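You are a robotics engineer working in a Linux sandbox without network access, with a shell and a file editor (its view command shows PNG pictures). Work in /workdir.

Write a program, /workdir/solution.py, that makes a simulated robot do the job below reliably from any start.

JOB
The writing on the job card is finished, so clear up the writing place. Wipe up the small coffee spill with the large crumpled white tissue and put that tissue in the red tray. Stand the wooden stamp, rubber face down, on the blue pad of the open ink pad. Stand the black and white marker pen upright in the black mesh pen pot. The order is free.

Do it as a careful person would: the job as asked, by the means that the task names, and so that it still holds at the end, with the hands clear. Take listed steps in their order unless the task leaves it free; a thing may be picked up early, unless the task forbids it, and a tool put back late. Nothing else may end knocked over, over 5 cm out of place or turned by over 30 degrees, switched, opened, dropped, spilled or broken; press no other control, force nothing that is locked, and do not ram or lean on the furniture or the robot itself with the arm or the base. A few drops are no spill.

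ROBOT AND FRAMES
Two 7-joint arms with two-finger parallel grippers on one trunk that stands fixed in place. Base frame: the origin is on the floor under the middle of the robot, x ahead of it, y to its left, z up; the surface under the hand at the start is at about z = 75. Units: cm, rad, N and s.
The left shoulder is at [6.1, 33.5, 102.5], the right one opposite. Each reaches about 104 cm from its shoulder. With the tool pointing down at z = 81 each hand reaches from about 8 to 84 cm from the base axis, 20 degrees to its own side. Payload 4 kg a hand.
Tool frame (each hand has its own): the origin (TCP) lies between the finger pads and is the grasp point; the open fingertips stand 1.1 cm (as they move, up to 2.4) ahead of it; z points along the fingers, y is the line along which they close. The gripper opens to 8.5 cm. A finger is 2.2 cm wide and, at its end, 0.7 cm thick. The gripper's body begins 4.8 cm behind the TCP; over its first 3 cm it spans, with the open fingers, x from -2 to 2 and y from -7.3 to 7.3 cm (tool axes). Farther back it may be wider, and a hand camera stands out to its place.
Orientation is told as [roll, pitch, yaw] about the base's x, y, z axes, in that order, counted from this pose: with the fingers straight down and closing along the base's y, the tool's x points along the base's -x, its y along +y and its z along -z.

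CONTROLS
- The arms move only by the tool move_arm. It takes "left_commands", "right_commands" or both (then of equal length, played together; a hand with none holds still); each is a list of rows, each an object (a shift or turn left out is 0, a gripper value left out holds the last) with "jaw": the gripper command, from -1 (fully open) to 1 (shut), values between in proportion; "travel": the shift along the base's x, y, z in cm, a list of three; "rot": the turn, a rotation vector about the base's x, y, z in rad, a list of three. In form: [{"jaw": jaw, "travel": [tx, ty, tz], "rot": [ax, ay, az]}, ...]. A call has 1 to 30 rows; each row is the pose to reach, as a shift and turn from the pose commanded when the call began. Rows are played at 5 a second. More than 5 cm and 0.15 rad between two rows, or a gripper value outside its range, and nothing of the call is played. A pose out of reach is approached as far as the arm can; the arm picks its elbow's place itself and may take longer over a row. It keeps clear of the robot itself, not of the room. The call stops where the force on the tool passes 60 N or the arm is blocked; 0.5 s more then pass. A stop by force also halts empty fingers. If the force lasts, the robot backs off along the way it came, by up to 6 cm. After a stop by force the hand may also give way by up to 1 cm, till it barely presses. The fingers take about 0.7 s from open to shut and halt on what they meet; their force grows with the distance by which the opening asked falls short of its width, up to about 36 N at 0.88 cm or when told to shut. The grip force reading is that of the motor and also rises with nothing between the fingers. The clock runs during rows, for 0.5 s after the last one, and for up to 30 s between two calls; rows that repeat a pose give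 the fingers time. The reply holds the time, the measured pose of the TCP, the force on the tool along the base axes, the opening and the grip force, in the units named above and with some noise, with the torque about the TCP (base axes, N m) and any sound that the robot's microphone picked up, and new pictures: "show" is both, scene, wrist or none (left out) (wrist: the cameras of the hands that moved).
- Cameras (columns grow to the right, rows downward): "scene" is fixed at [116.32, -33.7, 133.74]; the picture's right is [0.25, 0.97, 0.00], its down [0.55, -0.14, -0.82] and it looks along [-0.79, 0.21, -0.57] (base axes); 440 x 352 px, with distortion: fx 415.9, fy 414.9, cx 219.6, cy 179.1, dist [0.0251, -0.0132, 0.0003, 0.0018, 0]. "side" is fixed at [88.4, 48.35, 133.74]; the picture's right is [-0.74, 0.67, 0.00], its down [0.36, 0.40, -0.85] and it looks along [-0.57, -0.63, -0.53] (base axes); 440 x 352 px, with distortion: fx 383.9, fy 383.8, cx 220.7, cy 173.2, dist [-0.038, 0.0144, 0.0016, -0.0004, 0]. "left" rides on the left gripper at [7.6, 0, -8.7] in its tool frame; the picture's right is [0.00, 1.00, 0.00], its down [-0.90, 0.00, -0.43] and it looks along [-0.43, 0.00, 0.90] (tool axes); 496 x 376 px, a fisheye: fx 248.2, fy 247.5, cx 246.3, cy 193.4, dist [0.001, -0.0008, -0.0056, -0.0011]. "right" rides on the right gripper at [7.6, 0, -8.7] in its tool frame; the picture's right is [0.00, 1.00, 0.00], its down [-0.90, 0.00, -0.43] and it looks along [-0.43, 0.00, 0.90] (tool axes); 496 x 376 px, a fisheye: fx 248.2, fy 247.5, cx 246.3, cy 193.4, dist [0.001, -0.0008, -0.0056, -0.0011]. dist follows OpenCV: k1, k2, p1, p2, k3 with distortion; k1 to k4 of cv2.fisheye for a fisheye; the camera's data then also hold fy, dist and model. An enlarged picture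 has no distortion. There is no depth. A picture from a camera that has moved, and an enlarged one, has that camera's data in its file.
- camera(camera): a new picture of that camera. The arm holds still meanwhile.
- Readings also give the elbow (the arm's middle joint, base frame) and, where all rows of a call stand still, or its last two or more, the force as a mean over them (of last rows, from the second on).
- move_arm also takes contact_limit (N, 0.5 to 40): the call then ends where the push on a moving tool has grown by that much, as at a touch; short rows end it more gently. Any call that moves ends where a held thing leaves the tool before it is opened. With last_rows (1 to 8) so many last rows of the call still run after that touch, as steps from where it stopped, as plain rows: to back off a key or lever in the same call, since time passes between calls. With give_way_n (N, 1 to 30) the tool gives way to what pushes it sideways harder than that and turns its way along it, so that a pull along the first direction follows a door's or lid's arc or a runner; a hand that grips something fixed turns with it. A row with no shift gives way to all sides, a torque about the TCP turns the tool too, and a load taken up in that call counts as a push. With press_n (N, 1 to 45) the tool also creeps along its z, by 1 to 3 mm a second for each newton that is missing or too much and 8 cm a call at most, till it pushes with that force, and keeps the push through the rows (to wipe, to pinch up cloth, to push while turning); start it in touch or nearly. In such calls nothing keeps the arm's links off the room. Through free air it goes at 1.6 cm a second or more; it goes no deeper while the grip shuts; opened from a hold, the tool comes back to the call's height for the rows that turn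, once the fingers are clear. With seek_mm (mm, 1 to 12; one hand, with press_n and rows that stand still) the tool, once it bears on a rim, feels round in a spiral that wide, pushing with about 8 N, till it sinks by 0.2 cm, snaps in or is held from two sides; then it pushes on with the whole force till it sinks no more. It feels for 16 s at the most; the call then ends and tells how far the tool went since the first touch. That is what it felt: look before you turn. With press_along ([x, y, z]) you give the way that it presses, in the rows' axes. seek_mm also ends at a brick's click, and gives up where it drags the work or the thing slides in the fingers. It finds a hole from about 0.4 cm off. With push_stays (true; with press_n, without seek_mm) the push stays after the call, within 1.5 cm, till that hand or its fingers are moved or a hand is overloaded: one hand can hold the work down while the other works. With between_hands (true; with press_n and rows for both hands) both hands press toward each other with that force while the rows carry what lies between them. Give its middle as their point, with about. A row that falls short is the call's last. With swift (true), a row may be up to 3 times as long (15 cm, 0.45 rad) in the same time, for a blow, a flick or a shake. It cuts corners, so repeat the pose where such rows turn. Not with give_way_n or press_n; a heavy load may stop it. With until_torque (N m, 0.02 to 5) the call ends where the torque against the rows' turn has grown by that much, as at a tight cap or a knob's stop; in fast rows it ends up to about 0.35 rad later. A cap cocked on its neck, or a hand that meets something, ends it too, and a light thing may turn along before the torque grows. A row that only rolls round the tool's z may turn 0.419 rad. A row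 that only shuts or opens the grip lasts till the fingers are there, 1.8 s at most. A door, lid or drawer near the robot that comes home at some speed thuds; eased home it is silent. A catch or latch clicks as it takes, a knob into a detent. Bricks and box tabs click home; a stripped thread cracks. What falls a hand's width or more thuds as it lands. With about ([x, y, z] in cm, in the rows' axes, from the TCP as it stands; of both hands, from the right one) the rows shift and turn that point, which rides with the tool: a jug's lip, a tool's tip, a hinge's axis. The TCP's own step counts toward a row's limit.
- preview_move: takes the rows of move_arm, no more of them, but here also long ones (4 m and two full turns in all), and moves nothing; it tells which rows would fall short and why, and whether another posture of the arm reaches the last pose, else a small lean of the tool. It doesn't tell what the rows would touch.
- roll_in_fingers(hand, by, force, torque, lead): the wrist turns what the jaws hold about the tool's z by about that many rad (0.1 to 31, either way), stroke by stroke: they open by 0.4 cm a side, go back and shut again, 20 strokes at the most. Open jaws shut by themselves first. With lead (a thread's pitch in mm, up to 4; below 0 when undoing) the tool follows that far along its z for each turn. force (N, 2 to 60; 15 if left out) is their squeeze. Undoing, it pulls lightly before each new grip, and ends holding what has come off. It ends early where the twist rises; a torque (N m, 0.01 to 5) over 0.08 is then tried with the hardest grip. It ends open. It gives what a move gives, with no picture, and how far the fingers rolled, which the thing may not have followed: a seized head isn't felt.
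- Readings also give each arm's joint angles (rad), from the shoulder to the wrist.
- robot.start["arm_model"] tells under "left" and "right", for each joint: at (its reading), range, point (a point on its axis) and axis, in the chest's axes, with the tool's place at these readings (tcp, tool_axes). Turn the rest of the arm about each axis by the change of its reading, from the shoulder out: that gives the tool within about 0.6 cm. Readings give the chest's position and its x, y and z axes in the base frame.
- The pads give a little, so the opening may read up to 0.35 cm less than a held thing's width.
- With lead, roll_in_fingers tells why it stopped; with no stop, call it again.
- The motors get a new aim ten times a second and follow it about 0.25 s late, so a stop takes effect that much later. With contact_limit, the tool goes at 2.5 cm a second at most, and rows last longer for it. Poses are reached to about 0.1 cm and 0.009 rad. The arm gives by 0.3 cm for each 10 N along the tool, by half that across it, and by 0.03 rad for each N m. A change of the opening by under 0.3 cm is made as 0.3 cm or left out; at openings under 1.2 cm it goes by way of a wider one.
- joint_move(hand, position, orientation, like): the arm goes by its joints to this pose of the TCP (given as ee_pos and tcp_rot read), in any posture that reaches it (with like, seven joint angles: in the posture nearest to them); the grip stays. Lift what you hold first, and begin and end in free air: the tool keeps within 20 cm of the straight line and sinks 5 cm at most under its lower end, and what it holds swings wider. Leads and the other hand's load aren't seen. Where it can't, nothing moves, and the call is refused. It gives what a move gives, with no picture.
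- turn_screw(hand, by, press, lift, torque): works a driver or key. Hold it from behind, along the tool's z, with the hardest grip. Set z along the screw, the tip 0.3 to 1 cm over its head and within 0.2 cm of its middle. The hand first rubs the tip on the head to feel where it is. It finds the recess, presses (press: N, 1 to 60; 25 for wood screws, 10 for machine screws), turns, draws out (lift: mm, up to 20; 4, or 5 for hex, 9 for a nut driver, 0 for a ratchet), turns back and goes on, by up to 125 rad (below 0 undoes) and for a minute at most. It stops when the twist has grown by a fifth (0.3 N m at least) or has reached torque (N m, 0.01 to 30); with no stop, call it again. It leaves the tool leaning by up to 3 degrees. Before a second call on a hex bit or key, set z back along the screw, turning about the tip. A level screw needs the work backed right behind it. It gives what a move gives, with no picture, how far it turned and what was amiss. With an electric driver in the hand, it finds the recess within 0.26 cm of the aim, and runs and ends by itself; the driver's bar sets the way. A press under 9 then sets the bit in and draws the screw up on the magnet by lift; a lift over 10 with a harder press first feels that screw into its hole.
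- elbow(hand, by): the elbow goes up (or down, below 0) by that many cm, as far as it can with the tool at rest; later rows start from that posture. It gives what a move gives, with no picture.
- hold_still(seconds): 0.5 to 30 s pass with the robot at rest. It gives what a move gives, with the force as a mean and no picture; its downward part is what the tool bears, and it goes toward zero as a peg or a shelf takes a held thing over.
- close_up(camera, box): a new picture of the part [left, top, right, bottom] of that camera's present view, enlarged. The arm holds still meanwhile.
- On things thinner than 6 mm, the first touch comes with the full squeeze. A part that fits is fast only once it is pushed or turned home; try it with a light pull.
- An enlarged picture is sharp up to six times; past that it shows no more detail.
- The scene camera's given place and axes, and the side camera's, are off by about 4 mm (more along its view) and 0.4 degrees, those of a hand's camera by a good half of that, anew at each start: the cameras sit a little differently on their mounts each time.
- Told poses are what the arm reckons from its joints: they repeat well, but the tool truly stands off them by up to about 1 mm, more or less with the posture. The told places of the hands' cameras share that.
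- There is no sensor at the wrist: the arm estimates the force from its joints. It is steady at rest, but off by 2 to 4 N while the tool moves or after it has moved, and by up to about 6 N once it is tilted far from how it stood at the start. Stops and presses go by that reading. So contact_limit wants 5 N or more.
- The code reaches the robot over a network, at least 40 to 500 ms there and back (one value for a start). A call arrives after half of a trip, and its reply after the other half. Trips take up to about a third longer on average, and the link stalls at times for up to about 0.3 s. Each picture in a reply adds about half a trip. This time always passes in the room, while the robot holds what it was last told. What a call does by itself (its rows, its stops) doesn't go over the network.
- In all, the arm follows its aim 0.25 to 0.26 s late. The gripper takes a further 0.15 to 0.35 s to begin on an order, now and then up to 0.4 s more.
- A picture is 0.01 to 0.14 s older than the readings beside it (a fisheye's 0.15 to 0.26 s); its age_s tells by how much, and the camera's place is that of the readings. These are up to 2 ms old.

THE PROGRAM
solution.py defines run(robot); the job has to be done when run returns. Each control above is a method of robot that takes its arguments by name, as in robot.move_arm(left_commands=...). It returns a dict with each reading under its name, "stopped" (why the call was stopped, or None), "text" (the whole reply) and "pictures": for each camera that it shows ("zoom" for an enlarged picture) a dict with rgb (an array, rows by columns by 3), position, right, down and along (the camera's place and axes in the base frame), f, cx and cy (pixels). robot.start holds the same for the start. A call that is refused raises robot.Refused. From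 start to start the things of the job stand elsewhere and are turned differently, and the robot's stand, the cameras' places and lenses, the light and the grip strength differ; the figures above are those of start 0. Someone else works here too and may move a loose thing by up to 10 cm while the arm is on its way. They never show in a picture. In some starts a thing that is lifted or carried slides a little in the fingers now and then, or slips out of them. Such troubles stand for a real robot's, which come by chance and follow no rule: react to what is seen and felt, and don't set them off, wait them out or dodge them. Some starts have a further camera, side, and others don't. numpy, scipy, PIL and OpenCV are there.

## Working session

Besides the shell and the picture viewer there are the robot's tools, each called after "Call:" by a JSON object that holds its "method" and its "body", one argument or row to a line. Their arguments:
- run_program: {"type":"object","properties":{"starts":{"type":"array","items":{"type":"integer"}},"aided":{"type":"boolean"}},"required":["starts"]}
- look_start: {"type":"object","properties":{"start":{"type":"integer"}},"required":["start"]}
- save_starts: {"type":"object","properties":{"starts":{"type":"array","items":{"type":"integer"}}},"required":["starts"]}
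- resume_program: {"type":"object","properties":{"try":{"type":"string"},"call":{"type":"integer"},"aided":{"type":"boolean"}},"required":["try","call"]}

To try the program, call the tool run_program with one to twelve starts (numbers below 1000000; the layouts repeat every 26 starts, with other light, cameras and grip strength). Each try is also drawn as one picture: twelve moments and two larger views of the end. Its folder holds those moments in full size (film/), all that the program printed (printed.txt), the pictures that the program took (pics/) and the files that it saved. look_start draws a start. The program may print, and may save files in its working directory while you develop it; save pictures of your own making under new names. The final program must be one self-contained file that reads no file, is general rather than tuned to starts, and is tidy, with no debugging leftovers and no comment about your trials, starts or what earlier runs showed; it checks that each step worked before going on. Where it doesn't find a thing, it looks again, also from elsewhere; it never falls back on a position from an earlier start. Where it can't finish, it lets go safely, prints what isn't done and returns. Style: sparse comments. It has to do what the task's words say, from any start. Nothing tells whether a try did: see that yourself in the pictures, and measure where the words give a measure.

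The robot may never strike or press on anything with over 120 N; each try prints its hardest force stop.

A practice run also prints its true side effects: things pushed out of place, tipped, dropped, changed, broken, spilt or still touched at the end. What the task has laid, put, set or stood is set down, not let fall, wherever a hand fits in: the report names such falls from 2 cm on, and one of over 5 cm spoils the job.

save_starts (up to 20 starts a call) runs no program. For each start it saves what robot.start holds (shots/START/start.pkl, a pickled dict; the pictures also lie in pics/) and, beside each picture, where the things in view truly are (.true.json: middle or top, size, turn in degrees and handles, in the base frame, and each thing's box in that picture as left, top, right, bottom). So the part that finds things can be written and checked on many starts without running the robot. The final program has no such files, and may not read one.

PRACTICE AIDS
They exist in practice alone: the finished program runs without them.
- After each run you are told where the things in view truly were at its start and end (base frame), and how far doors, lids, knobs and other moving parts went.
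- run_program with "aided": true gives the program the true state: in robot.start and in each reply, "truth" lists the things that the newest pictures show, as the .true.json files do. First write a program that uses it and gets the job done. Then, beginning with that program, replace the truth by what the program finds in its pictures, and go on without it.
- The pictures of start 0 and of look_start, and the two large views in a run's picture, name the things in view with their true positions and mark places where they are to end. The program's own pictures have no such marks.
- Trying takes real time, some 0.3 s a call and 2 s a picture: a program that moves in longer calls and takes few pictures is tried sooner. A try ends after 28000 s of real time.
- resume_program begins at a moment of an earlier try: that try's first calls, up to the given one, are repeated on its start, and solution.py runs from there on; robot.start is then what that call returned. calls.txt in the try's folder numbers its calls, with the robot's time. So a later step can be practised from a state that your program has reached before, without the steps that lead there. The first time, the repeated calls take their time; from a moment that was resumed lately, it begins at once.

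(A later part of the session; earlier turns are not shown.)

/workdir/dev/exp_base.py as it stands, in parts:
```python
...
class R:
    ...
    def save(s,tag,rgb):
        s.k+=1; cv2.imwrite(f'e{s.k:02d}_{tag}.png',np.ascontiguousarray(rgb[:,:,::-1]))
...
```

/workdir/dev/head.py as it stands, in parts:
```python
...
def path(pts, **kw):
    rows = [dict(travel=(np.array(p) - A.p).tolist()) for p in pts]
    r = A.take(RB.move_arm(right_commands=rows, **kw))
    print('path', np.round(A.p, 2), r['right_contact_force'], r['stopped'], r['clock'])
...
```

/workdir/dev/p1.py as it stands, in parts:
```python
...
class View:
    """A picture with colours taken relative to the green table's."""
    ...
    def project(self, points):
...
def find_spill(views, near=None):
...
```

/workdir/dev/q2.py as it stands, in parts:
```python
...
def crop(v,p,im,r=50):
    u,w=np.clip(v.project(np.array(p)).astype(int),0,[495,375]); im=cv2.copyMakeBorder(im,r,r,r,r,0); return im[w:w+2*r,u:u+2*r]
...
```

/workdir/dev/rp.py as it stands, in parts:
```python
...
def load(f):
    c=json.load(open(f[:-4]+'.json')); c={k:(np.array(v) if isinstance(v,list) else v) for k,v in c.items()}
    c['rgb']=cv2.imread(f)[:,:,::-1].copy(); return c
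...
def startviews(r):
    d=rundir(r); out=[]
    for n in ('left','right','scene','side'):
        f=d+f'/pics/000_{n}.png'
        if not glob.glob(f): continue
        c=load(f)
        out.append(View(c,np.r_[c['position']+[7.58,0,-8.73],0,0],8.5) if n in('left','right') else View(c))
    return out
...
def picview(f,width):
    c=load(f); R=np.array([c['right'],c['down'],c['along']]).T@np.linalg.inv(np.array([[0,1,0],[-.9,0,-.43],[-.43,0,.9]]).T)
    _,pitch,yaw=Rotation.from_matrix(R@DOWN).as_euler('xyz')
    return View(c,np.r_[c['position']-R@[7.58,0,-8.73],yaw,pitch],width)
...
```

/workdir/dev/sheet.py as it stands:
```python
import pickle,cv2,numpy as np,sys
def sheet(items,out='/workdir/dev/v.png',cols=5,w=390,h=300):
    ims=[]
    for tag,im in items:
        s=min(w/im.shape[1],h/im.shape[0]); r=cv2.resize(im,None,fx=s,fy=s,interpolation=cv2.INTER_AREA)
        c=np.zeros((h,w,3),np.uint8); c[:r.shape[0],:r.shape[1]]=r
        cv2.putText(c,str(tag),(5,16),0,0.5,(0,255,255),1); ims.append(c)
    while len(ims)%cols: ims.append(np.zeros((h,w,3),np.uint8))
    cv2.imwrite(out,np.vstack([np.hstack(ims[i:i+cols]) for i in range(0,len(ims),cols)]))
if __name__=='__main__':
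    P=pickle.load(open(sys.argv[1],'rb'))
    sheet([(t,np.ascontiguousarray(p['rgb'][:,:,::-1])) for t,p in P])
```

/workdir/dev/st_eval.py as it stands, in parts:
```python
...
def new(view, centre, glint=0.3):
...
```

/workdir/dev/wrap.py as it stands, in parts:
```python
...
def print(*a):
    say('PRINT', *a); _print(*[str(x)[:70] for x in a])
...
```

Call:
{"method": "run_program", "body": {
  "starts": [212,213,214,215,216,217,218,219,220,221,222,223]
}}

```text
start 212: the program ran to its end; ended at 196 s after 79 calls; force stops 0; side effects: none; picture: runs/050_start212/film.png
truly, at the start (base frame, cm): large crumpled tissue middle [55.1, 8.1, 76.3], its own corners [[60.7, 7.7, 77.1], [57.2, 6.9, 75.4], [50.2, 9.5, 75.0], [49.9, 9.6, 77.1]], 29% lying open; reject tray top [58.4, -28.5, 75.4], turned 94.0 degrees; rubber stamp middle [30.0, 4.3, 78.9], turned -87.0 degrees; ink pad top [44.8, -14.3, 76.4], turned 88.0 degrees; marker pen middle [45.0, 16.0, 75.9], turned 90.0 degrees; pen pot top [45.7, -27.2, 75.4], turned 103.0 degrees; pen pot middle [45.7, -27.2, 79.9], turned 103.0 degrees; red reject tray middle [58.4, -28.5, 76.4], turned 94.0 degrees; ink pad middle [41.2, -14.2, 75.8], turned 88.0 degrees; packing carton right flap middle [62.3, -51.3, 86.3], turned to 5.0 degrees (shut -90.0, open 60.0); white tub lid middle [75.0, -30.0, 82.9], turned 90.0 degrees; job card middle [45.0, 16.0, 75.0], turned -94.0 degrees; white parts tub middle [75.0, -30.0, 79.0], turned 90.0 degrees; flask cup middle [74.0, 30.0, 98.2], turned 90.0 degrees; mug middle [69.0, 16.0, 79.7], turned -130.0 degrees; packing carton back flap middle [52.5, -65.5, 86.8], turned to 4.0 degrees (shut -90.0, open 60.0)
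truly, at the end (base frame, cm): large crumpled tissue middle [57.2, -29.5, 75.9], its own corners [[58.5, -29.9, 75.4], [58.1, -29.4, 75.4], [56.3, -27.8, 75.4], [54.8, -30.3, 78.2]], 14% lying open; reject tray top [58.4, -28.5, 75.4], turned 94.0 degrees; rubber stamp middle [44.1, -14.8, 80.3], turned -97.0 degrees; ink pad top [44.8, -14.3, 76.4], turned 88.0 degrees; marker pen middle [45.4, -28.0, 82.1], turned -126.0 degrees; pen pot top [45.7, -27.2, 75.4], turned 103.0 degrees; white tub lid middle [75.0, -30.0, 82.9], turned 90.0 degrees; red reject tray middle [58.4, -28.5, 76.4], turned 94.0 degrees; pen pot middle [45.7, -27.2, 79.9], turned 103.0 degrees; white parts tub middle [75.0, -30.0, 79.0], turned 90.0 degrees; packing carton right flap middle [62.3, -51.3, 86.3], turned to 5.0 degrees (shut -90.0, open 60.0); ink pad middle [41.2, -14.2, 75.8], turned 88.0 degrees; packing carton back flap middle [52.5, -65.5, 86.8], turned to 4.0 degrees (shut -90.0, open 60.0); clear clip base middle [59.2, 51.0, 75.6], turned -3.0 degrees; clear clip base middle [59.0, 60.1, 75.6], turned 78.0 degrees; clear clip base middle [59.6, 48.1, 75.7], turned 179.0 degrees
truly, parts that move: packing carton right flap turns from -90 (shut) to 60 (open) degrees: 5 at the start, 5 to 5 on the way, 5 at the end; packing carton back flap turns from -90 (shut) to 60 (open) degrees: 4 at the start, 4 to 4 on the way, 4 at the end; packing carton front flap turns from -90 (shut) to 60 (open) degrees: 6 at the start, 6 to 6 on the way, 6 at the end
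The writing place is cleared.

start 213: the program ran to its end; ended at 198 s after 76 calls; force stops 0; side effects: none; picture: runs/050_start213/film.png
truly, at the start (base frame, cm): large crumpled tissue middle [50.1, 8.1, 76.3], its own corners [[55.7, 7.7, 77.1], [52.2, 6.9, 75.4], [45.2, 9.5, 75.0], [44.9, 9.6, 77.1]], 29% lying open; reject tray top [52.6, -24.1, 75.4], turned -81.0 degrees; rubber stamp middle [25.1, 15.2, 78.9], turned 27.0 degrees; ink pad top [37.6, -12.7, 76.4], turned 75.0 degrees; marker pen middle [40.0, 16.0, 75.9], turned 90.0 degrees; pen pot top [54.0, -39.5, 75.4], turned -9.0 degrees; red reject tray middle [52.6, -24.1, 76.4], turned -81.0 degrees; pen pot middle [54.0, -39.5, 79.9], turned -9.0 degrees; white tub lid middle [70.0, -30.0, 82.9], turned 90.0 degrees; flask cup middle [69.0, 30.0, 98.2], turned 90.0 degrees; job card middle [40.0, 16.0, 75.0], turned -94.0 degrees; ink pad middle [34.1, -11.8, 75.8], turned 75.0 degrees; white parts tub middle [70.0, -30.0, 79.0], turned 90.0 degrees; packing carton right flap middle [57.3, -51.4, 86.3], turned to 5.0 degrees (shut -90.0, open 60.0); mug middle [64.0, 16.0, 79.7], turned -130.0 degrees; vacuum flask middle [69.0, 30.0, 87.6], turned 90.0 degrees
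truly, at the end (base frame, cm): large crumpled tissue middle [53.6, -23.6, 75.8], its own corners [[52.3, -22.5, 75.7], [52.7, -23.5, 75.4], [53.2, -24.6, 75.4], [55.9, -25.8, 78.1]], 14% lying open; reject tray top [52.6, -24.1, 75.4], turned -81.0 degrees; rubber stamp middle [37.5, -11.7, 80.3], turned 76.0 degrees; ink pad top [37.6, -12.7, 76.4], turned 75.0 degrees; marker pen middle [54.0, -40.3, 82.1], turned -96.0 degrees; pen pot top [54.0, -39.5, 75.4], turned -9.0 degrees; packing carton right flap middle [57.3, -51.4, 86.3], turned to 5.0 degrees (shut -90.0, open 60.0); pen pot middle [54.0, -39.5, 79.9], turned -9.0 degrees; packing carton back flap middle [47.5, -65.5, 86.8], turned to 4.0 degrees (shut -90.0, open 60.0); packing carton front flap middle [68.7, -64.4, 86.7], turned to 6.0 degrees (shut -90.0, open 60.0); white tub lid middle [70.0, -30.0, 82.9], turned 90.0 degrees; packing carton middle [58.0, -65.0, 78.1], turned 93.0 degrees; white parts tub middle [70.0, -30.0, 79.0], turned 90.0 degrees; red reject tray middle [52.6, -24.1, 76.4], turned -81.0 degrees; packing carton left flap middle [58.8, -78.8, 86.3], turned to 7.0 degrees (shut -90.0, open 60.0); clear clip base middle [54.2, 51.0, 75.6], turned -3.0 degrees
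truly, parts that move: packing carton right flap turns from -90 (shut) to 60 (open) degrees: 5 at the start, 5 to 5 on the way, 5 at the end; packing carton back flap turns from -90 (shut) to 60 (open) degrees: 4 at the start, 4 to 4 on the way, 4 at the end; packing carton front flap turns from -90 (shut) to 60 (open) degrees: 6 at the start, 6 to 6 on the way, 6 at the end; packing carton left flap turns from -90 (shut) to 60 (open) degrees: 7 at the start, 7 to 7 on the way, 7 at the end
The writing place is cleared.

start 214: the program ran to its end; ended at 175 s after 69 calls; force stops 0; side effects: none; picture: runs/050_start214/film.png
truly, at the start (base frame, cm): large crumpled tissue middle [50.1, 3.1, 76.3], its own corners [[55.7, 2.7, 77.1], [52.2, 1.9, 75.4], [45.2, 4.5, 75.0], [44.9, 4.5, 77.1]], 29% lying open; reject tray top [54.1, -36.7, 75.4], turned 31.0 degrees; rubber stamp middle [28.1, -7.3, 78.9], turned 114.0 degrees; ink pad top [41.0, -14.5, 76.4], turned -36.0 degrees; marker pen middle [40.0, 11.0, 75.9], turned 90.0 degrees; pen pot top [27.8, -44.5, 75.4], turned -18.0 degrees; packing carton right flap middle [57.3, -56.4, 86.3], turned to 5.0 degrees (shut -90.0, open 60.0); job card middle [40.0, 11.0, 75.0], turned -94.0 degrees; pen pot middle [27.8, -44.5, 79.9], turned -18.0 degrees; red reject tray middle [54.1, -36.7, 76.4], turned 31.0 degrees; ink pad middle [43.1, -11.6, 75.8], turned -36.0 degrees; packing carton back flap middle [47.5, -70.6, 86.8], turned to 4.0 degrees (shut -90.0, open 60.0); white tub lid middle [70.0, -35.0, 82.9], turned 90.0 degrees; mug middle [64.0, 11.0, 79.7], turned -130.0 degrees; white parts tub middle [70.0, -35.0, 79.0], turned 90.0 degrees; flask cup middle [69.0, 25.0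, 98.2], turned 90.0 degrees
truly, at the end (base frame, cm): large crumpled tissue middle [54.3, -37.1, 76.2], its own corners [[55.6, -35.7, 75.4], [54.5, -36.3, 75.5], [52.3, -37.4, 75.5], [53.9, -40.5, 77.5]], 13% lying open; reject tray top [54.1, -36.7, 75.4], turned 31.0 degrees; rubber stamp middle [40.8, -14.7, 80.3], turned 142.0 degrees; ink pad top [41.0, -14.5, 76.4], turned -36.0 degrees; marker pen middle [27.5, -45.3, 82.1], turned -124.0 degrees; pen pot top [27.8, -44.5, 75.4], turned -18.0 degrees; pen pot middle [27.8, -44.5, 79.9], turned -18.0 degrees; packing carton back flap middle [47.5, -70.6, 86.8], turned to 4.0 degrees (shut -90.0, open 60.0); clear clip base middle [54.0, 55.1, 75.6], turned 78.0 degrees; packing carton right flap middle [57.3, -56.4, 86.3], turned to 5.0 degrees (shut -90.0, open 60.0); clear clip base middle [54.2, 45.9, 75.6], turned -3.0 degrees; clear clip base middle [55.9, 53.4, 75.7], turned -86.0 degrees; clear clip base middle [56.1, 50.1, 75.7], turned -21.0 degrees; clear clip base middle [54.6, 43.1, 75.7], turned 179.0 degrees; clear clip base middle [56.5, 47.5, 75.7], turned 175.0 degrees; clear clip base middle [58.2, 55.0, 75.6], turned 143.0 degrees
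truly, parts that move: packing carton right flap turns from -90 (shut) to 60 (open) degrees: 5 at the start, 5 to 5 on the way, 5 at the end; packing carton back flap turns from -90 (shut) to 60 (open) degrees: 4 at the start, 4 to 4 on the way, 4 at the end; packing carton front flap turns from -90 (shut) to 60 (open) degrees: 6 at the start, 6 to 6 on the way, 6 at the end; packing carton left flap turns from -90 (shut) to 60 (open) degrees: 7 at the start, 7 to 7 on the way, 7 at the end
The writing place is cleared.

start 215: the program ran to its end; ended at 201 s after 79 calls; force stops 0; side effects: none; picture: runs/050_start215/film.png
truly, at the start (base frame, cm): large crumpled tissue middle [60.1, -1.8, 76.3], its own corners [[65.7, -2.3, 77.1], [62.2, -3.1, 75.4], [55.2, -0.5, 75.0], [54.9, -0.4, 77.1]], 29% lying open; reject tray top [64.1, -34.2, 75.4], turned -179.0 degrees; rubber stamp middle [44.5, -11.3, 78.9], turned 175.0 degrees; ink pad top [46.4, -20.0, 76.4], turned -90.0 degrees; marker pen middle [50.0, 6.0, 75.9], turned 90.0 degrees; pen pot top [65.3, -48.9, 75.4], turned -163.0 degrees; job card middle [50.0, 6.0, 75.0], turned -94.0 degrees; ink pad middle [50.0, -20.0, 75.8], turned -90.0 degrees; pen pot middle [65.3, -48.9, 79.9], turned -163.0 degrees; packing carton right flap middle [67.3, -61.3, 86.3], turned to 5.0 degrees (shut -90.0, open 60.0); red reject tray middle [64.1, -34.2, 76.4], turned -179.0 degrees; packing carton back flap middle [57.5, -75.5, 86.8], turned to 4.0 degrees (shut -90.0, open 60.0); white tub lid middle [80.0, -40.0, 82.9], turned 90.0 degrees; mug middle [74.0, 6.0, 79.7], turned -130.0 degrees
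truly, at the end (base frame, cm): large crumpled tissue middle [63.8, -35.3, 75.7], its own corners [[65.9, -34.3, 75.4], [65.0, -35.1, 75.5], [62.8, -34.6, 75.5], [60.5, -37.1, 76.8]], 17% lying open; reject tray top [64.1, -34.2, 75.4], turned -179.0 degrees; rubber stamp middle [46.4, -19.9, 80.3], turned 91.0 degrees; ink pad top [46.4, -20.0, 76.4], turned -90.0 degrees; marker pen middle [65.4, -50.0, 82.1], turned -95.0 degrees; pen pot top [65.3, -48.9, 75.4], turned -163.0 degrees; white tub lid middle [80.0, -40.0, 82.9], turned 90.0 degrees; red reject tray middle [64.1, -34.2, 76.4], turned -179.0 degrees; pen pot middle [65.3, -48.9, 79.9], turned -163.0 degrees; white parts tub middle [80.0, -40.0, 79.0], turned 90.0 degrees; packing carton right flap middle [67.3, -61.3, 86.3], turned to 5.0 degrees (shut -90.0, open 60.0); ink pad middle [50.0, -20.0, 75.8], turned -90.0 degrees; packing carton back flap middle [57.5, -75.5, 86.8], turned to 4.0 degrees (shut -90.0, open 60.0); packing carton front flap middle [78.7, -74.4, 86.7], turned to 6.0 degrees (shut -90.0, open 60.0); clear clip base middle [64.0, 50.1, 75.6], turned 78.0 degrees
truly, parts that move: packing carton right flap turns from -90 (shut) to 60 (open) degrees: 5 at the start, 5 to 5 on the way, 5 at the end; packing carton back flap turns from -90 (shut) to 60 (open) degrees: 4 at the start, 4 to 4 on the way, 4 at the end; packing carton front flap turns from -90 (shut) to 60 (open) degrees: 6 at the start, 6 to 6 on the way, 6 at the end; packing carton left flap turns from -90 (shut) to 60 (open) degrees: 7 at the start, 7 to 7 on the way, 7 at the end
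The writing place is cleared.

start 216: the program ran to its end; ended at 192 s after 85 calls; force stops 0; side effects: none; picture: runs/050_start216/film.png
truly, at the start (base frame, cm): large crumpled tissue middle [55.1, 8.1, 76.3], its own corners [[60.7, 7.7, 77.1], [57.2, 6.9, 75.4], [50.2, 9.5, 75.0], [49.9, 9.6, 77.1]], 29% lying open; reject tray top [40.7, -19.1, 75.4], turned -146.0 degrees; rubber stamp middle [32.9, 21.0, 78.9], turned -146.0 degrees; ink pad top [37.2, 0.4, 76.4], turned 177.0 degrees; marker pen middle [45.0, 16.0, 75.9], turned 90.0 degrees; pen pot top [34.8, -34.4, 75.4], turned -152.0 degrees; flask cup middle [74.0, 30.0, 98.2], turned 90.0 degrees; job card middle [45.0, 16.0, 75.0], turned -94.0 degrees; mug middle [69.0, 16.0, 79.7], turned -130.0 degrees; red reject tray middle [40.7, -19.1, 76.4], turned -146.0 degrees; vacuum flask middle [74.0, 30.0, 87.6], turned 90.0 degrees; pen pot middle [34.8, -34.4, 79.9], turned -152.0 degrees; white tub lid middle [75.0, -30.0, 82.9], turned 90.0 degrees; ink pad middle [37.0, -3.2, 75.8], turned 177.0 degrees; packing carton right flap middle [62.3, -51.3, 86.3], turned to 5.0 degrees (shut -90.0, open 60.0); white parts tub middle [75.0, -30.0, 79.0], turned 90.0 degrees
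truly, at the end (base frame, cm): large crumpled tissue middle [40.0, -18.9, 76.4], its own corners [[40.6, -17.0, 75.4], [40.5, -18.7, 75.4], [39.9, -20.3, 75.5], [38.8, -21.4, 79.2]], 10% lying open; reject tray top [40.7, -19.1, 75.4], turned -146.0 degrees; rubber stamp middle [37.4, 0.6, 80.3], turned -180.0 degrees; ink pad top [37.2, 0.4, 76.4], turned 177.0 degrees; marker pen middle [34.6, -35.1, 82.1], turned -113.0 degrees; pen pot top [34.8, -34.4, 75.4], turned -152.0 degrees; packing carton right flap middle [62.3, -51.3, 86.3], turned to 5.0 degrees (shut -90.0, open 60.0); pen pot middle [34.8, -34.4, 79.9], turned -152.0 degrees; packing carton back flap middle [52.5, -65.5, 86.8], turned to 4.0 degrees (shut -90.0, open 60.0); red reject tray middle [40.7, -19.1, 76.4], turned -146.0 degrees; white tub lid middle [75.0, -30.0, 82.9], turned 90.0 degrees; packing carton middle [63.0, -65.0, 78.1], turned 93.0 degrees; white parts tub middle [75.0, -30.0, 79.0], turned 90.0 degrees; packing carton front flap middle [73.7, -64.4, 86.7], turned to 6.0 degrees (shut -90.0, open 60.0); clear clip base middle [59.2, 51.0, 75.6], turned -3.0 degrees; clear clip base middle [59.0, 60.1, 75.6], turned 78.0 degrees
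truly, parts that move: packing carton right flap turns from -90 (shut) to 60 (open) degrees: 5 at the start, 5 to 5 on the way, 5 at the end; packing carton back flap turns from -90 (shut) to 60 (open) degrees: 4 at the start, 4 to 4 on the way, 4 at the end; packing carton front flap turns from -90 (shut) to 60 (open) degrees: 6 at the start, 6 to 6 on the way, 6 at the end
Setback: stopped in row 3 (right hand): the held thing left the tool; the commanded pose is now the measured one
The writing place is cleared.

start 217: the program ran to its end; ended at 219 s after 89 calls; force stops 0; side effects: none; picture: runs/050_start217/film.png
truly, at the start (base frame, cm): large crumpled tissue middle [60.1, 3.2, 76.3], its own corners [[65.7, 2.7, 77.1], [62.2, 1.9, 75.4], [55.2, 4.5, 75.0], [54.9, 4.6, 77.1]], 29% lying open; reject tray top [78.9, -21.9, 75.4], turned 179.0 degrees; rubber stamp middle [63.1, 12.5, 78.9], turned 119.0 degrees; ink pad top [40.8, -11.7, 76.4], turned -17.0 degrees; marker pen middle [50.0, 11.0, 75.9], turned 90.0 degrees; pen pot top [50.2, -44.2, 75.4], turned -84.0 degrees; pen pot middle [50.2, -44.2, 79.9], turned -84.0 degrees; job card middle [50.0, 11.0, 75.0], turned -94.0 degrees; ink pad middle [41.9, -8.3, 75.8], turned -17.0 degrees; flask cup middle [79.0, 25.0, 98.2], turned 90.0 degrees; packing carton right flap middle [67.3, -56.3, 86.3], turned to 5.0 degrees (shut -90.0, open 60.0); mug middle [74.0, 11.0, 79.7], turned -130.0 degrees; white tub lid middle [80.0, -35.0, 82.9], turned 90.0 degrees; vacuum flask middle [79.0, 25.0, 87.6], turned 90.0 degrees; white parts tub middle [80.0, -35.0, 79.0], turned 90.0 degrees; red reject tray middle [78.9, -21.9, 76.4], turned 179.0 degrees
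truly, at the end (base frame, cm): large crumpled tissue middle [79.1, -22.4, 75.6], its own corners [[80.9, -21.8, 75.4], [80.1, -21.8, 75.5], [77.9, -22.0, 75.4], [76.2, -24.5, 75.5]], 13% lying open; reject tray top [78.9, -21.9, 75.4], turned 179.0 degrees; rubber stamp middle [41.0, -11.6, 80.3], turned 161.0 degrees; ink pad top [40.8, -11.8, 76.4], turned -17.0 degrees; marker pen middle [50.3, -44.9, 82.1], turned -96.0 degrees; pen pot top [50.2, -44.2, 75.4], turned -84.0 degrees; packing carton back flap middle [57.5, -70.5, 86.8], turned to 4.0 degrees (shut -90.0, open 60.0); packing carton right flap middle [67.3, -56.3, 86.3], turned to 5.0 degrees (shut -90.0, open 60.0); pen pot middle [50.2, -44.2, 79.9], turned -84.0 degrees; packing carton middle [68.0, -70.0, 78.1], turned 93.0 degrees; packing carton front flap middle [78.7, -69.4, 86.7], turned to 6.0 degrees (shut -90.0, open 60.0); packing carton left flap middle [68.8, -83.8, 86.3], turned to 7.0 degrees (shut -90.0, open 60.0); white tub lid middle [80.0, -35.0, 82.9], turned 90.0 degrees; white parts tub middle [80.0, -35.0, 79.0], turned 90.0 degrees; clear clip base middle [64.0, 55.1, 75.6], turned 78.0 degrees; clear clip base middle [64.2, 46.0, 75.6], turned -3.0 degrees
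truly, parts that move: packing carton right flap turns from -90 (shut) to 60 (open) degrees: 5 at the start, 5 to 5 on the way, 5 at the end; packing carton back flap turns from -90 (shut) to 60 (open) degrees: 4 at the start, 4 to 4 on the way, 4 at the end; packing carton front flap turns from -90 (shut) to 60 (open) degrees: 6 at the start, 6 to 6 on the way, 6 at the end; packing carton left flap turns from -90 (shut) to 60 (open) degrees: 7 at the start, 7 to 7 on the way, 7 at the end
The writing place is cleared.

start 218: the program ran to its end; ended at 231 s after 77 calls; force stops 0; side effects: none; picture: runs/050_start218/film.png
truly, at the start (base frame, cm): large crumpled tissue middle [55.1, 3.1, 76.3], its own corners [[60.7, 2.7, 77.1], [57.2, 1.9, 75.4], [50.2, 4.5, 75.0], [49.9, 4.6, 77.1]], 29% lying open; reject tray top [55.1, -34.5, 75.4], turned -101.0 degrees; rubber stamp middle [32.5, -25.1, 78.9], turned 126.0 degrees; ink pad top [41.2, -8.3, 76.4], turned -119.0 degrees; marker pen middle [45.0, 11.0, 75.9], turned 90.0 degrees; pen pot top [43.4, -52.5, 75.4], turned 19.0 degrees; pen pot middle [43.4, -52.5, 79.9], turned 19.0 degrees; packing carton right flap middle [62.3, -56.3, 86.3], turned to 5.0 degrees (shut -90.0, open 60.0); flask cup middle [74.0, 25.0, 98.2], turned 90.0 degrees; packing carton back flap middle [52.5, -70.5, 86.8], turned to 4.0 degrees (shut -90.0, open 60.0); red reject tray middle [55.1, -34.5, 76.4], turned -101.0 degrees; mug middle [69.0, 11.0, 79.7], turned -130.0 degrees; job card middle [45.0, 11.0, 75.0], turned -94.0 degrees; vacuum flask middle [74.0, 25.0, 87.6], turned 90.0 degrees; ink pad middle [44.4, -10.1, 75.8], turned -119.0 degrees; white tub lid middle [75.0, -35.0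, 82.9], turned 90.0 degrees
truly, at the end (base frame, cm): large crumpled tissue middle [55.9, -34.4, 75.6], its own corners [[55.3, -32.2, 75.7], [55.3, -33.3, 75.4], [54.4, -35.8, 75.4], [57.4, -38.1, 76.0]], 17% lying open; reject tray top [55.1, -34.5, 75.4], turned -101.0 degrees; rubber stamp middle [41.2, -8.1, 80.3], turned 61.0 degrees; ink pad top [41.2, -8.3, 76.4], turned -119.0 degrees; marker pen middle [43.4, -52.8, 82.1], turned -94.0 degrees; pen pot top [43.4, -52.5, 75.4], turned 19.0 degrees; ink pad middle [44.4, -10.1, 75.8], turned -119.0 degrees; job card middle [45.0, 11.0, 75.0], turned -94.0 degrees; red reject tray middle [55.1, -34.5, 76.4], turned -101.0 degrees; mug middle [69.0, 11.0, 79.7], turned -130.0 degrees; clear clip base middle [59.0, 55.1, 75.6], turned 78.0 degrees; clear clip base middle [59.2, 46.0, 75.6], turned -3.0 degrees; clear clip base middle [60.9, 53.5, 75.7], turned -86.0 degrees; clear clip base middle [61.1, 50.1, 75.7], turned -21.0 degrees; clear clip base middle [59.6, 43.1, 75.7], turned 179.0 degrees; clear clip base middle [61.5, 47.5, 75.7], turned 175.0 degrees
truly, parts that move: packing carton right flap turns from -90 (shut) to 60 (open) degrees: 5 at the start, 5 to 5 on the way, 5 at the end; packing carton back flap turns from -90 (shut) to 60 (open) degrees: 4 at the start, 4 to 4 on the way, 4 at the end; packing carton front flap turns from -90 (shut) to 60 (open) degrees: 6 at the start, 6 to 6 on the way, 6 at the end; packing carton left flap turns from -90 (shut) to 60 (open) degrees: 7 at the start, 7 to 7 on the way, 7 at the end
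The writing place is cleared.

start 219: the program ran to its end; ended at 198 s after 78 calls; force stops 0; side effects: none; picture: runs/050_start219/film.png
truly, at the start (base frame, cm): large crumpled tissue middle [55.1, 3.1, 76.3], its own corners [[60.7, 2.7, 77.1], [57.2, 1.9, 75.4], [50.2, 4.5, 75.0], [49.9, 4.6, 77.1]], 29% lying open; reject tray top [54.4, -48.1, 75.4], turned 106.0 degrees; rubber stamp middle [31.9, -15.1, 78.9], turned 94.0 degrees; ink pad top [48.4, -17.8, 76.4], turned 86.0 degrees; marker pen middle [45.0, 11.0, 75.9], turned 90.0 degrees; pen pot top [38.0, -39.1, 75.4], turned 130.0 degrees; job card middle [45.0, 11.0, 75.0], turned -94.0 degrees; pen pot middle [38.0, -39.1, 79.9], turned 130.0 degrees; ink pad middle [44.8, -17.6, 75.8], turned 86.0 degrees; red reject tray middle [54.4, -48.1, 76.4], turned 106.0 degrees; packing carton right flap middle [62.3, -56.3, 86.3], turned to 5.0 degrees (shut -90.0, open 60.0); white tub lid middle [75.0, -35.0, 82.9], turned 90.0 degrees; mug middle [69.0, 11.0, 79.7], turned -130.0 degrees; white parts tub middle [75.0, -35.0, 79.0], turned 90.0 degrees; packing carton back flap middle [52.5, -70.5, 86.8], turned to 4.0 degrees (shut -90.0, open 60.0); flask cup middle [74.0, 25.0, 98.2], turned 90.0 degrees
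truly, at the end (base frame, cm): large crumpled tissue middle [54.9, -47.5, 75.8], its own corners [[52.6, -45.7, 75.4], [53.5, -48.5, 75.4], [55.0, -49.4, 75.4], [58.3, -48.5, 77.6]], 15% lying open; reject tray top [54.4, -48.1, 75.4], turned 106.0 degrees; rubber stamp middle [48.5, -17.6, 80.3], turned 86.0 degrees; ink pad top [48.4, -17.8, 76.4], turned 86.0 degrees; marker pen middle [37.9, -39.7, 82.1], turned -93.0 degrees; pen pot top [38.0, -39.1, 75.4], turned 130.0 degrees; pen pot middle [38.0, -39.1, 79.9], turned 130.0 degrees; red reject tray middle [54.4, -48.1, 76.4], turned 106.0 degrees; ink pad middle [44.8, -17.6, 75.8], turned 86.0 degrees; packing carton right flap middle [62.3, -56.3, 86.3], turned to 5.0 degrees (shut -90.0, open 60.0); packing carton back flap middle [52.5, -70.5, 86.8], turned to 4.0 degrees (shut -90.0, open 60.0); clear clip base middle [59.0, 55.1, 75.6], turned 78.0 degrees; clear clip base middle [59.2, 46.0, 75.6], turned -3.0 degrees; clear clip base middle [60.9, 53.5, 75.7], turned -86.0 degrees; clear clip base middle [61.1, 50.1, 75.7], turned -21.0 degrees; clear clip base middle [61.5, 47.5, 75.7], turned 175.0 degrees
truly, parts that move: packing carton right flap turns from -90 (shut) to 60 (open) degrees: 5 at the start, 5 to 5 on the way, 5 at the end; packing carton back flap turns from -90 (shut) to 60 (open) degrees: 4 at the start, 4 to 4 on the way, 4 at the end; packing carton front flap turns from -90 (shut) to 60 (open) degrees: 6 at the start, 6 to 6 on the way, 6 at the end; packing carton left flap turns from -90 (shut) to 60 (open) degrees: 7 at the start, 7 to 7 on the way, 7 at the end
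The writing place is cleared.

start 220: the program ran to its end; ended at 204 s after 77 calls; force stops 0; side effects: none; picture: runs/050_start220/film.png
truly, at the start (base frame, cm): large crumpled tissue middle [60.1, 3.1, 76.3], its own corners [[65.7, 2.7, 77.1], [62.2, 1.9, 75.4], [55.2, 4.5, 75.0], [54.9, 4.5, 77.1]], 29% lying open; reject tray top [66.8, -26.8, 75.4], turned 21.0 degrees; rubber stamp middle [58.5, -8.4, 78.9], turned 10.0 degrees; ink pad top [42.5, -15.2, 76.4], turned 96.0 degrees; marker pen middle [50.0, 11.0, 75.9], turned 90.0 degrees; pen pot top [55.7, -42.5, 75.4], turned 0.0 degrees; pen pot middle [55.7, -42.5, 79.9], turned 0.0 degrees; job card middle [50.0, 11.0, 75.0], turned -94.0 degrees; packing carton right flap middle [67.3, -56.4, 86.3], turned to 5.0 degrees (shut -90.0, open 60.0); packing carton back flap middle [57.5, -70.6, 86.8], turned to 4.0 degrees (shut -90.0, open 60.0); red reject tray middle [66.8, -26.8, 76.4], turned 21.0 degrees; ink pad middle [38.9, -15.6, 75.8], turned 96.0 degrees; flask cup middle [79.0, 25.0, 98.2], turned 90.0 degrees; white tub lid middle [80.0, -35.0, 82.9], turned 90.0 degrees; mug middle [74.0, 11.0, 79.7], turned -130.0 degrees; white parts tub middle [80.0, -35.0, 79.0], turned 90.0 degrees
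truly, at the end (base frame, cm): large crumpled tissue middle [67.4, -28.0, 75.9], its own corners [[69.3, -26.5, 75.4], [67.9, -27.3, 75.4], [66.1, -27.5, 75.4], [64.6, -30.6, 77.2]], 16% lying open; reject tray top [66.8, -26.8, 75.4], turned 21.0 degrees; rubber stamp middle [42.3, -15.4, 80.3], turned -83.0 degrees; ink pad top [42.5, -15.2, 76.4], turned 96.0 degrees; marker pen middle [55.7, -43.0, 82.1], turned -95.0 degrees; pen pot top [55.7, -42.5, 75.4], turned 0.0 degrees; pen pot middle [55.7, -42.5, 79.9], turned 0.0 degrees; red reject tray middle [66.8, -26.8, 76.4], turned 21.0 degrees; ink pad middle [38.9, -15.6, 75.8], turned 96.0 degrees; white tub lid middle [80.0, -35.0, 82.9], turned 90.0 degrees; packing carton right flap middle [67.3, -56.4, 86.3], turned to 5.0 degrees (shut -90.0, open 60.0); white parts tub middle [80.0, -35.0, 79.0], turned 90.0 degrees; packing carton back flap middle [57.5, -70.6, 86.8], turned to 4.0 degrees (shut -90.0, open 60.0); clear clip base middle [64.0, 55.1, 75.6], turned 78.0 degrees; clear clip base middle [64.2, 45.9, 75.6], turned -3.0 degrees
truly, parts that move: packing carton right flap turns from -90 (shut) to 60 (open) degrees: 5 at the start, 5 to 5 on the way, 5 at the end; packing carton back flap turns from -90 (shut) to 60 (open) degrees: 4 at the start, 4 to 4 on the way, 4 at the end; packing carton front flap turns from -90 (shut) to 60 (open) degrees: 6 at the start, 6 to 6 on the way, 6 at the end; packing carton left flap turns from -90 (shut) to 60 (open) degrees: 7 at the start, 7 to 7 on the way, 7 at the end
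The writing place is cleared.

start 221: the program ran to its end; ended at 199 s after 74 calls; force stops 0; side effects: none; picture: runs/050_start221/film.png
truly, at the start (base frame, cm): large crumpled tissue middle [60.1, 8.2, 76.3], its own corners [[65.7, 7.7, 77.1], [62.2, 6.9, 75.4], [55.2, 9.5, 75.0], [54.9, 9.6, 77.1]], 29% lying open; reject tray top [59.5, -29.7, 75.4], turned -6.0 degrees; rubber stamp middle [39.8, 8.9, 78.9], turned -88.0 degrees; ink pad top [50.0, -12.9, 76.4], turned 67.0 degrees; marker pen middle [50.0, 16.0, 75.9], turned 90.0 degrees; pen pot top [63.9, -41.0, 75.4], turned 173.0 degrees; red reject tray middle [59.5, -29.7, 76.4], turned -6.0 degrees; ink pad middle [46.7, -11.5, 75.8], turned 67.0 degrees; pen pot middle [63.9, -41.0, 79.9], turned 173.0 degrees; job card middle [50.0, 16.0, 75.0], turned -94.0 degrees; packing carton right flap middle [67.3, -51.3, 86.3], turned to 5.0 degrees (shut -90.0, open 60.0); white tub lid middle [80.0, -30.0, 82.9], turned 90.0 degrees; white parts tub middle [80.0, -30.0, 79.0], turned 90.0 degrees; flask cup middle [79.0, 30.0, 98.2], turned 90.0 degrees; packing carton back flap middle [57.5, -65.5, 86.8], turned to 4.0 degrees (shut -90.0, open 60.0); mug middle [74.0, 16.0, 79.7], turned -130.0 degrees
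truly, at the end (base frame, cm): large crumpled tissue middle [59.1, -30.8, 75.7], its own corners [[60.3, -30.4, 75.4], [59.9, -30.1, 75.5], [58.3, -29.8, 75.4], [55.5, -32.0, 75.9]], 19% lying open; reject tray top [59.5, -29.7, 75.4], turned -6.0 degrees; rubber stamp middle [49.9, -12.7, 80.3], turned -116.0 degrees; ink pad top [50.1, -12.9, 76.4], turned 67.0 degrees; marker pen middle [64.4, -41.5, 82.1], turned -96.0 degrees; pen pot top [63.9, -41.0, 75.4], turned 173.0 degrees; white tub lid middle [80.0, -30.0, 82.9], turned 90.0 degrees; red reject tray middle [59.5, -29.7, 76.4], turned -6.0 degrees; pen pot middle [63.9, -41.0, 79.9], turned 173.0 degrees; packing carton right flap middle [67.3, -51.3, 86.3], turned to 5.0 degrees (shut -90.0, open 60.0); white parts tub middle [80.0, -30.0, 79.0], turned 90.0 degrees; ink pad middle [46.7, -11.5, 75.8], turned 67.0 degrees; packing carton back flap middle [57.5, -65.5, 86.8], turned to 4.0 degrees (shut -90.0, open 60.0); packing carton front flap middle [78.7, -64.4, 86.7], turned to 6.0 degrees (shut -90.0, open 60.0); clear clip base middle [64.2, 51.0, 75.6], turned -3.0 degrees; packing carton middle [68.0, -65.0, 78.1], turned 93.0 degrees
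truly, parts that move: packing carton right flap turns from -90 (shut) to 60 (open) degrees: 5 at the start, 5 to 5 on the way, 5 at the end; packing carton back flap turns from -90 (shut) to 60 (open) degrees: 4 at the start, 4 to 4 on the way, 4 at the end; packing carton front flap turns from -90 (shut) to 60 (open) degrees: 6 at the start, 6 to 6 on the way, 6 at the end; packing carton left flap turns from -90 (shut) to 60 (open) degrees: 7 at the start, 7 to 7 on the way, 7 at the end
Setback: stopped in row 3 (right hand): the held thing left the tool; the commanded pose is now the measured one
The writing place is cleared.

start 222: the program ran to its end; ended at 183 s after 71 calls; force stops 0; side effects: none; picture: runs/050_start222/film.png
truly, at the start (base frame, cm): large crumpled tissue middle [55.1, 3.1, 76.3], its own corners [[60.7, 2.7, 77.1], [57.2, 1.9, 75.4], [50.2, 4.5, 75.0], [49.9, 4.6, 77.1]], 29% lying open; reject tray top [59.7, -28.8, 75.4], turned -35.0 degrees; rubber stamp middle [49.5, -1.5, 78.9], turned -59.0 degrees; ink pad top [35.7, -24.5, 76.4], turned -46.0 degrees; marker pen middle [45.0, 11.0, 75.9], turned 90.0 degrees; pen pot top [52.0, -46.1, 75.4], turned 53.0 degrees; pen pot middle [52.0, -46.1, 79.9], turned 53.0 degrees; flask cup middle [74.0, 25.0, 98.2], turned 90.0 degrees; packing carton right flap middle [62.3, -56.3, 86.3], turned to 5.0 degrees (shut -90.0, open 60.0); red reject tray middle [59.7, -28.8, 76.4], turned -35.0 degrees; mug middle [69.0, 11.0, 79.7], turned -130.0 degrees; job card middle [45.0, 11.0, 75.0], turned -94.0 degrees; white tub lid middle [75.0, -35.0, 82.9], turned 90.0 degrees; vacuum flask middle [74.0, 25.0, 87.6], turned 90.0 degrees; ink pad middle [38.3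, -22.0, 75.8], turned -46.0 degrees; white parts tub middle [75.0, -35.0, 79.0], turned 90.0 degrees
truly, at the end (base frame, cm): large crumpled tissue middle [59.3, -30.3, 76.5], its own corners [[61.1, -31.4, 75.4], [58.7, -30.3, 75.7], [58.9, -29.6, 75.5], [56.0, -30.8, 78.3]], 11% lying open; reject tray top [59.7, -28.8, 75.4], turned -35.0 degrees; rubber stamp middle [35.6, -24.4, 80.3], turned -47.0 degrees; ink pad top [35.7, -24.5, 76.4], turned -46.0 degrees; marker pen middle [52.1, -47.1, 82.1], turned -94.0 degrees; pen pot top [52.0, -46.1, 75.4], turned 53.0 degrees; packing carton back flap middle [52.5, -70.5, 86.8], turned to 4.0 degrees (shut -90.0, open 60.0); packing carton right flap middle [62.3, -56.3, 86.3], turned to 5.0 degrees (shut -90.0, open 60.0); pen pot middle [52.0, -46.1, 79.9], turned 53.0 degrees; packing carton middle [63.0, -70.0, 78.1], turned 93.0 degrees; packing carton front flap middle [73.7, -69.4, 86.7], turned to 6.0 degrees (shut -90.0, open 60.0); packing carton left flap middle [63.8, -83.8, 86.3], turned to 7.0 degrees (shut -90.0, open 60.0); red reject tray middle [59.7, -28.8, 76.4], turned -35.0 degrees; white tub lid middle [75.0, -35.0, 82.9], turned 90.0 degrees; clear clip base middle [59.0, 55.1, 75.6], turned 78.0 degrees; clear clip base middle [59.2, 46.0, 75.6], turned -3.0 degrees
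truly, parts that move: packing carton right flap turns from -90 (shut) to 60 (open) degrees: 5 at the start, 5 to 5 on the way, 5 at the end; packing carton back flap turns from -90 (shut) to 60 (open) degrees: 4 at the start, 4 to 4 on the way, 4 at the end; packing carton front flap turns from -90 (shut) to 60 (open) degrees: 6 at the start, 6 to 6 on the way, 6 at the end; packing carton left flap turns from -90 (shut) to 60 (open) degrees: 7 at the start, 7 to 7 on the way, 7 at the end
The writing place is cleared.

start 223: the program ran to its end; ended at 204 s after 79 calls; force stops 0; side effects: none; picture: runs/050_start223/film.png
truly, at the start (base frame, cm): large crumpled tissue middle [55.1, 3.1, 76.3], its own corners [[60.7, 2.7, 77.1], [57.2, 1.9, 75.4], [50.2, 4.5, 75.0], [49.9, 4.6, 77.1]], 29% lying open; reject tray top [61.4, -29.8, 75.4], turned -49.0 degrees; rubber stamp middle [30.1, -23.8, 78.9], turned -126.0 degrees; ink pad top [33.4, -8.3, 76.4], turned 14.0 degrees; marker pen middle [45.0, 11.0, 75.9], turned 90.0 degrees; pen pot top [56.7, -50.2, 75.4], turned 98.0 degrees; pen pot middle [56.7, -50.2, 79.9], turned 98.0 degrees; packing carton right flap middle [62.3, -56.3, 86.3], turned to 5.0 degrees (shut -90.0, open 60.0); red reject tray middle [61.4, -29.8, 76.4], turned -49.0 degrees; job card middle [45.0, 11.0, 75.0], turned -94.0 degrees; flask cup middle [74.0, 25.0, 98.2], turned 90.0 degrees; white tub lid middle [75.0, -35.0, 82.9], turned 90.0 degrees; packing carton back flap middle [52.5, -70.5, 86.8], turned to 4.0 degrees (shut -90.0, open 60.0); ink pad middle [32.6, -4.8, 75.8], turned 14.0 degrees; white parts tub middle [75.0, -35.0, 79.0], turned 90.0 degrees; mug middle [69.0, 11.0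, 79.7], turned -130.0 degrees
truly, at the end (base frame, cm): large crumpled tissue middle [60.5, -30.6, 75.8], its own corners [[62.3, -30.4, 75.6], [61.9, -30.0, 75.6], [60.0, -28.9, 75.4], [57.4, -30.7, 77.6]], 14% lying open; reject tray top [61.4, -29.8, 75.4], turned -49.0 degrees; rubber stamp middle [33.4, -8.3, 80.3], turned -168.0 degrees; ink pad top [33.5, -8.3, 76.4], turned 14.0 degrees; marker pen middle [56.7, -51.0, 82.1], turned -96.0 degrees; pen pot top [56.7, -50.2, 75.4], turned 98.0 degrees; packing carton back flap middle [52.5, -70.5, 86.8], turned to 4.0 degrees (shut -90.0, open 60.0); packing carton right flap middle [62.3, -56.3, 86.3], turned to 5.0 degrees (shut -90.0, open 60.0); pen pot middle [56.7, -50.2, 79.9], turned 98.0 degrees; packing carton middle [63.0, -70.0, 78.1], turned 93.0 degrees; packing carton front flap middle [73.7, -69.4, 86.7], turned to 6.0 degrees (shut -90.0, open 60.0); packing carton left flap middle [63.8, -83.8, 86.3], turned to 7.0 degrees (shut -90.0, open 60.0); white tub lid middle [75.0, -35.0, 82.9], turned 90.0 degrees; red reject tray middle [61.4, -29.8, 76.4], turned -49.0 degrees; clear clip base middle [59.0, 55.1, 75.6], turned 78.0 degrees; clear clip base middle [59.2, 46.0, 75.6], turned -3.0 degrees
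truly, parts that move: packing carton right flap turns from -90 (shut) to 60 (open) degrees: 5 at the start, 5 to 5 on the way, 5 at the end; packing carton back flap turns from -90 (shut) to 60 (open) degrees: 4 at the start, 4 to 4 on the way, 4 at the end; packing carton front flap turns from -90 (shut) to 60 (open) degrees: 6 at the start, 6 to 6 on the way, 6 at the end; packing carton left flap turns from -90 (shut) to 60 (open) degrees: 7 at the start, 7 to 7 on the way, 7 at the end
The writing place is cleared.
```

```bash
cd /workdir/dev && grep -n "^PAD_SIZE\|^TRAY\|^STAMP" p1.py; cat > spillsheet.py <<'E'
import sys,glob,json,numpy as np,cv2
sys.path.insert(0,'/workdir/dev')
exec(open('/workdir/dev/rp.py').read())
from PIL import Image, ImageDraw
dirs=[d for r in sys.argv[1:] for d in sorted(glob.glob(f'/workdir/runs/{r}_start*'))]
T=200; cols=8
sh=Image.new('RGB',(cols*T,((2*len(dirs)+cols-1)//cols)*T))
for i,d in enumerate(dirs):
    vs=[picview(f,8.5) for f in sorted(glob.glob(d+'/pics/*_right.png'))[1:4]]
    sp=find_spill(vs+startviews(d)[2:])
    sc=View(load(d+'/pics/000_scene.png'))
    fs=sorted(glob.glob(d+'/film/*.png'))
    u,v=sc.project(sp.at); k=400/sc.rgb.shape[0]; u=u*k+(640-sc.rgb.shape[1]*k)/2; v*=k
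    for j,f in enumerate((fs[1],fs[-1])):
        a=Image.open(f).convert('RGB').crop((int(u-35),int(v-35),int(u+35),int(v+35))).resize((T-4,T-4),Image.BICUBIC)
        ImageDraw.Draw(a).text((3,3),d.split('start')[1]+(' before',' after')[j],fill='yellow')
        n=2*i+j; sh.paste(a,((n%cols)*T,(n//cols)*T))
sh.save('/workdir/dev/v.png')
E
python3 spillsheet.py 050; python3 - <<'E'
import numpy as np,sys
sys.path.insert(0,'/workdir'); import solution as S
D={212:(44.1,-14.8,-97,44.8,-14.3,88),213:(37.5,-11.7,76,37.6,-12.7,75),214:(40.8,-14.7,142,41,-14.5,-36),215:(46.4,-19.9,91,46.4,-20,-90),216:(37.4,.6,-180,37.2,.4,177),217:(41,-11.6,161,40.8,-11.8,-17),218:(41.2,-8.1,61,41.2,-8.3,-119),219:(48.5,-17.6,86,48.4,-17.8,86),220:(42.3,-15.4,-83,42.5,-15.2,96),221:(49.9,-12.7,-116,50.1,-12.9,67),222:(35.6,-24.4,-47,35.7,-24.5,-46),223:(33.4,-8.3,-168,33.5,-8.3,14)}
def R(a): a=np.radians(a); return np.array([[np.cos(a),-np.sin(a)],[np.sin(a),np.cos(a)]])
for k,(x,y,a,px,py,pa) in D.items():
    c=np.array([[3,1.6],[3,-1.6],[-3,1.6],[-3,-1.6]])@R(a).T+[x-px,y-py]
    print(k,np.round(np.array(S.PAD_SIZE)/2-np.abs(c@R(pa)).max(0),2),end='; ')
E
```

```text
21:PAD_SIZE, PAD_TOP = (9.6, 5.8), TABLE + 1.4
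22:TRAY_SIZE, TRAY_FLOOR, TRAY_RIM = (11.0, 8.5), TABLE + 0.4, TABLE + 2.8
25:STAMP_BLOCK, STAMP_KNOB, STAMP_HEIGHT = (6.0, 3.2), 6.4, 7.8
362:STAMP_PARTS = [box_corners((-2.85, 2.85), (-1.45, 1.45), (0.6, 2.3)), lathe((2.3, 0.9), (4.9, 0.85)),
364:STAMP_POINTS = np.concatenate(STAMP_PARTS) - STAMP_KNOB * UP
365:STAMP_SPLITS = np.cumsum([len(part) for part in STAMP_PARTS])[:-1]
367:STAMP_RESTS = {"": (np.eye(3), STAMP_KNOB),
212 [1.15 0.36]; 213 [0.83 0.89]; 214 [1.7  0.92]; 215 [1.67 1.25]; 216 [1.53 0.93]; 217 [1.61 0.95]; 218 [1.63 1.2 ]; 219 [1.59 1.21]; 220 [1.59 1.03]; 221 [1.61 0.88]; 222 [1.63 1.25]; 223 [1.65 1.17]; 
```

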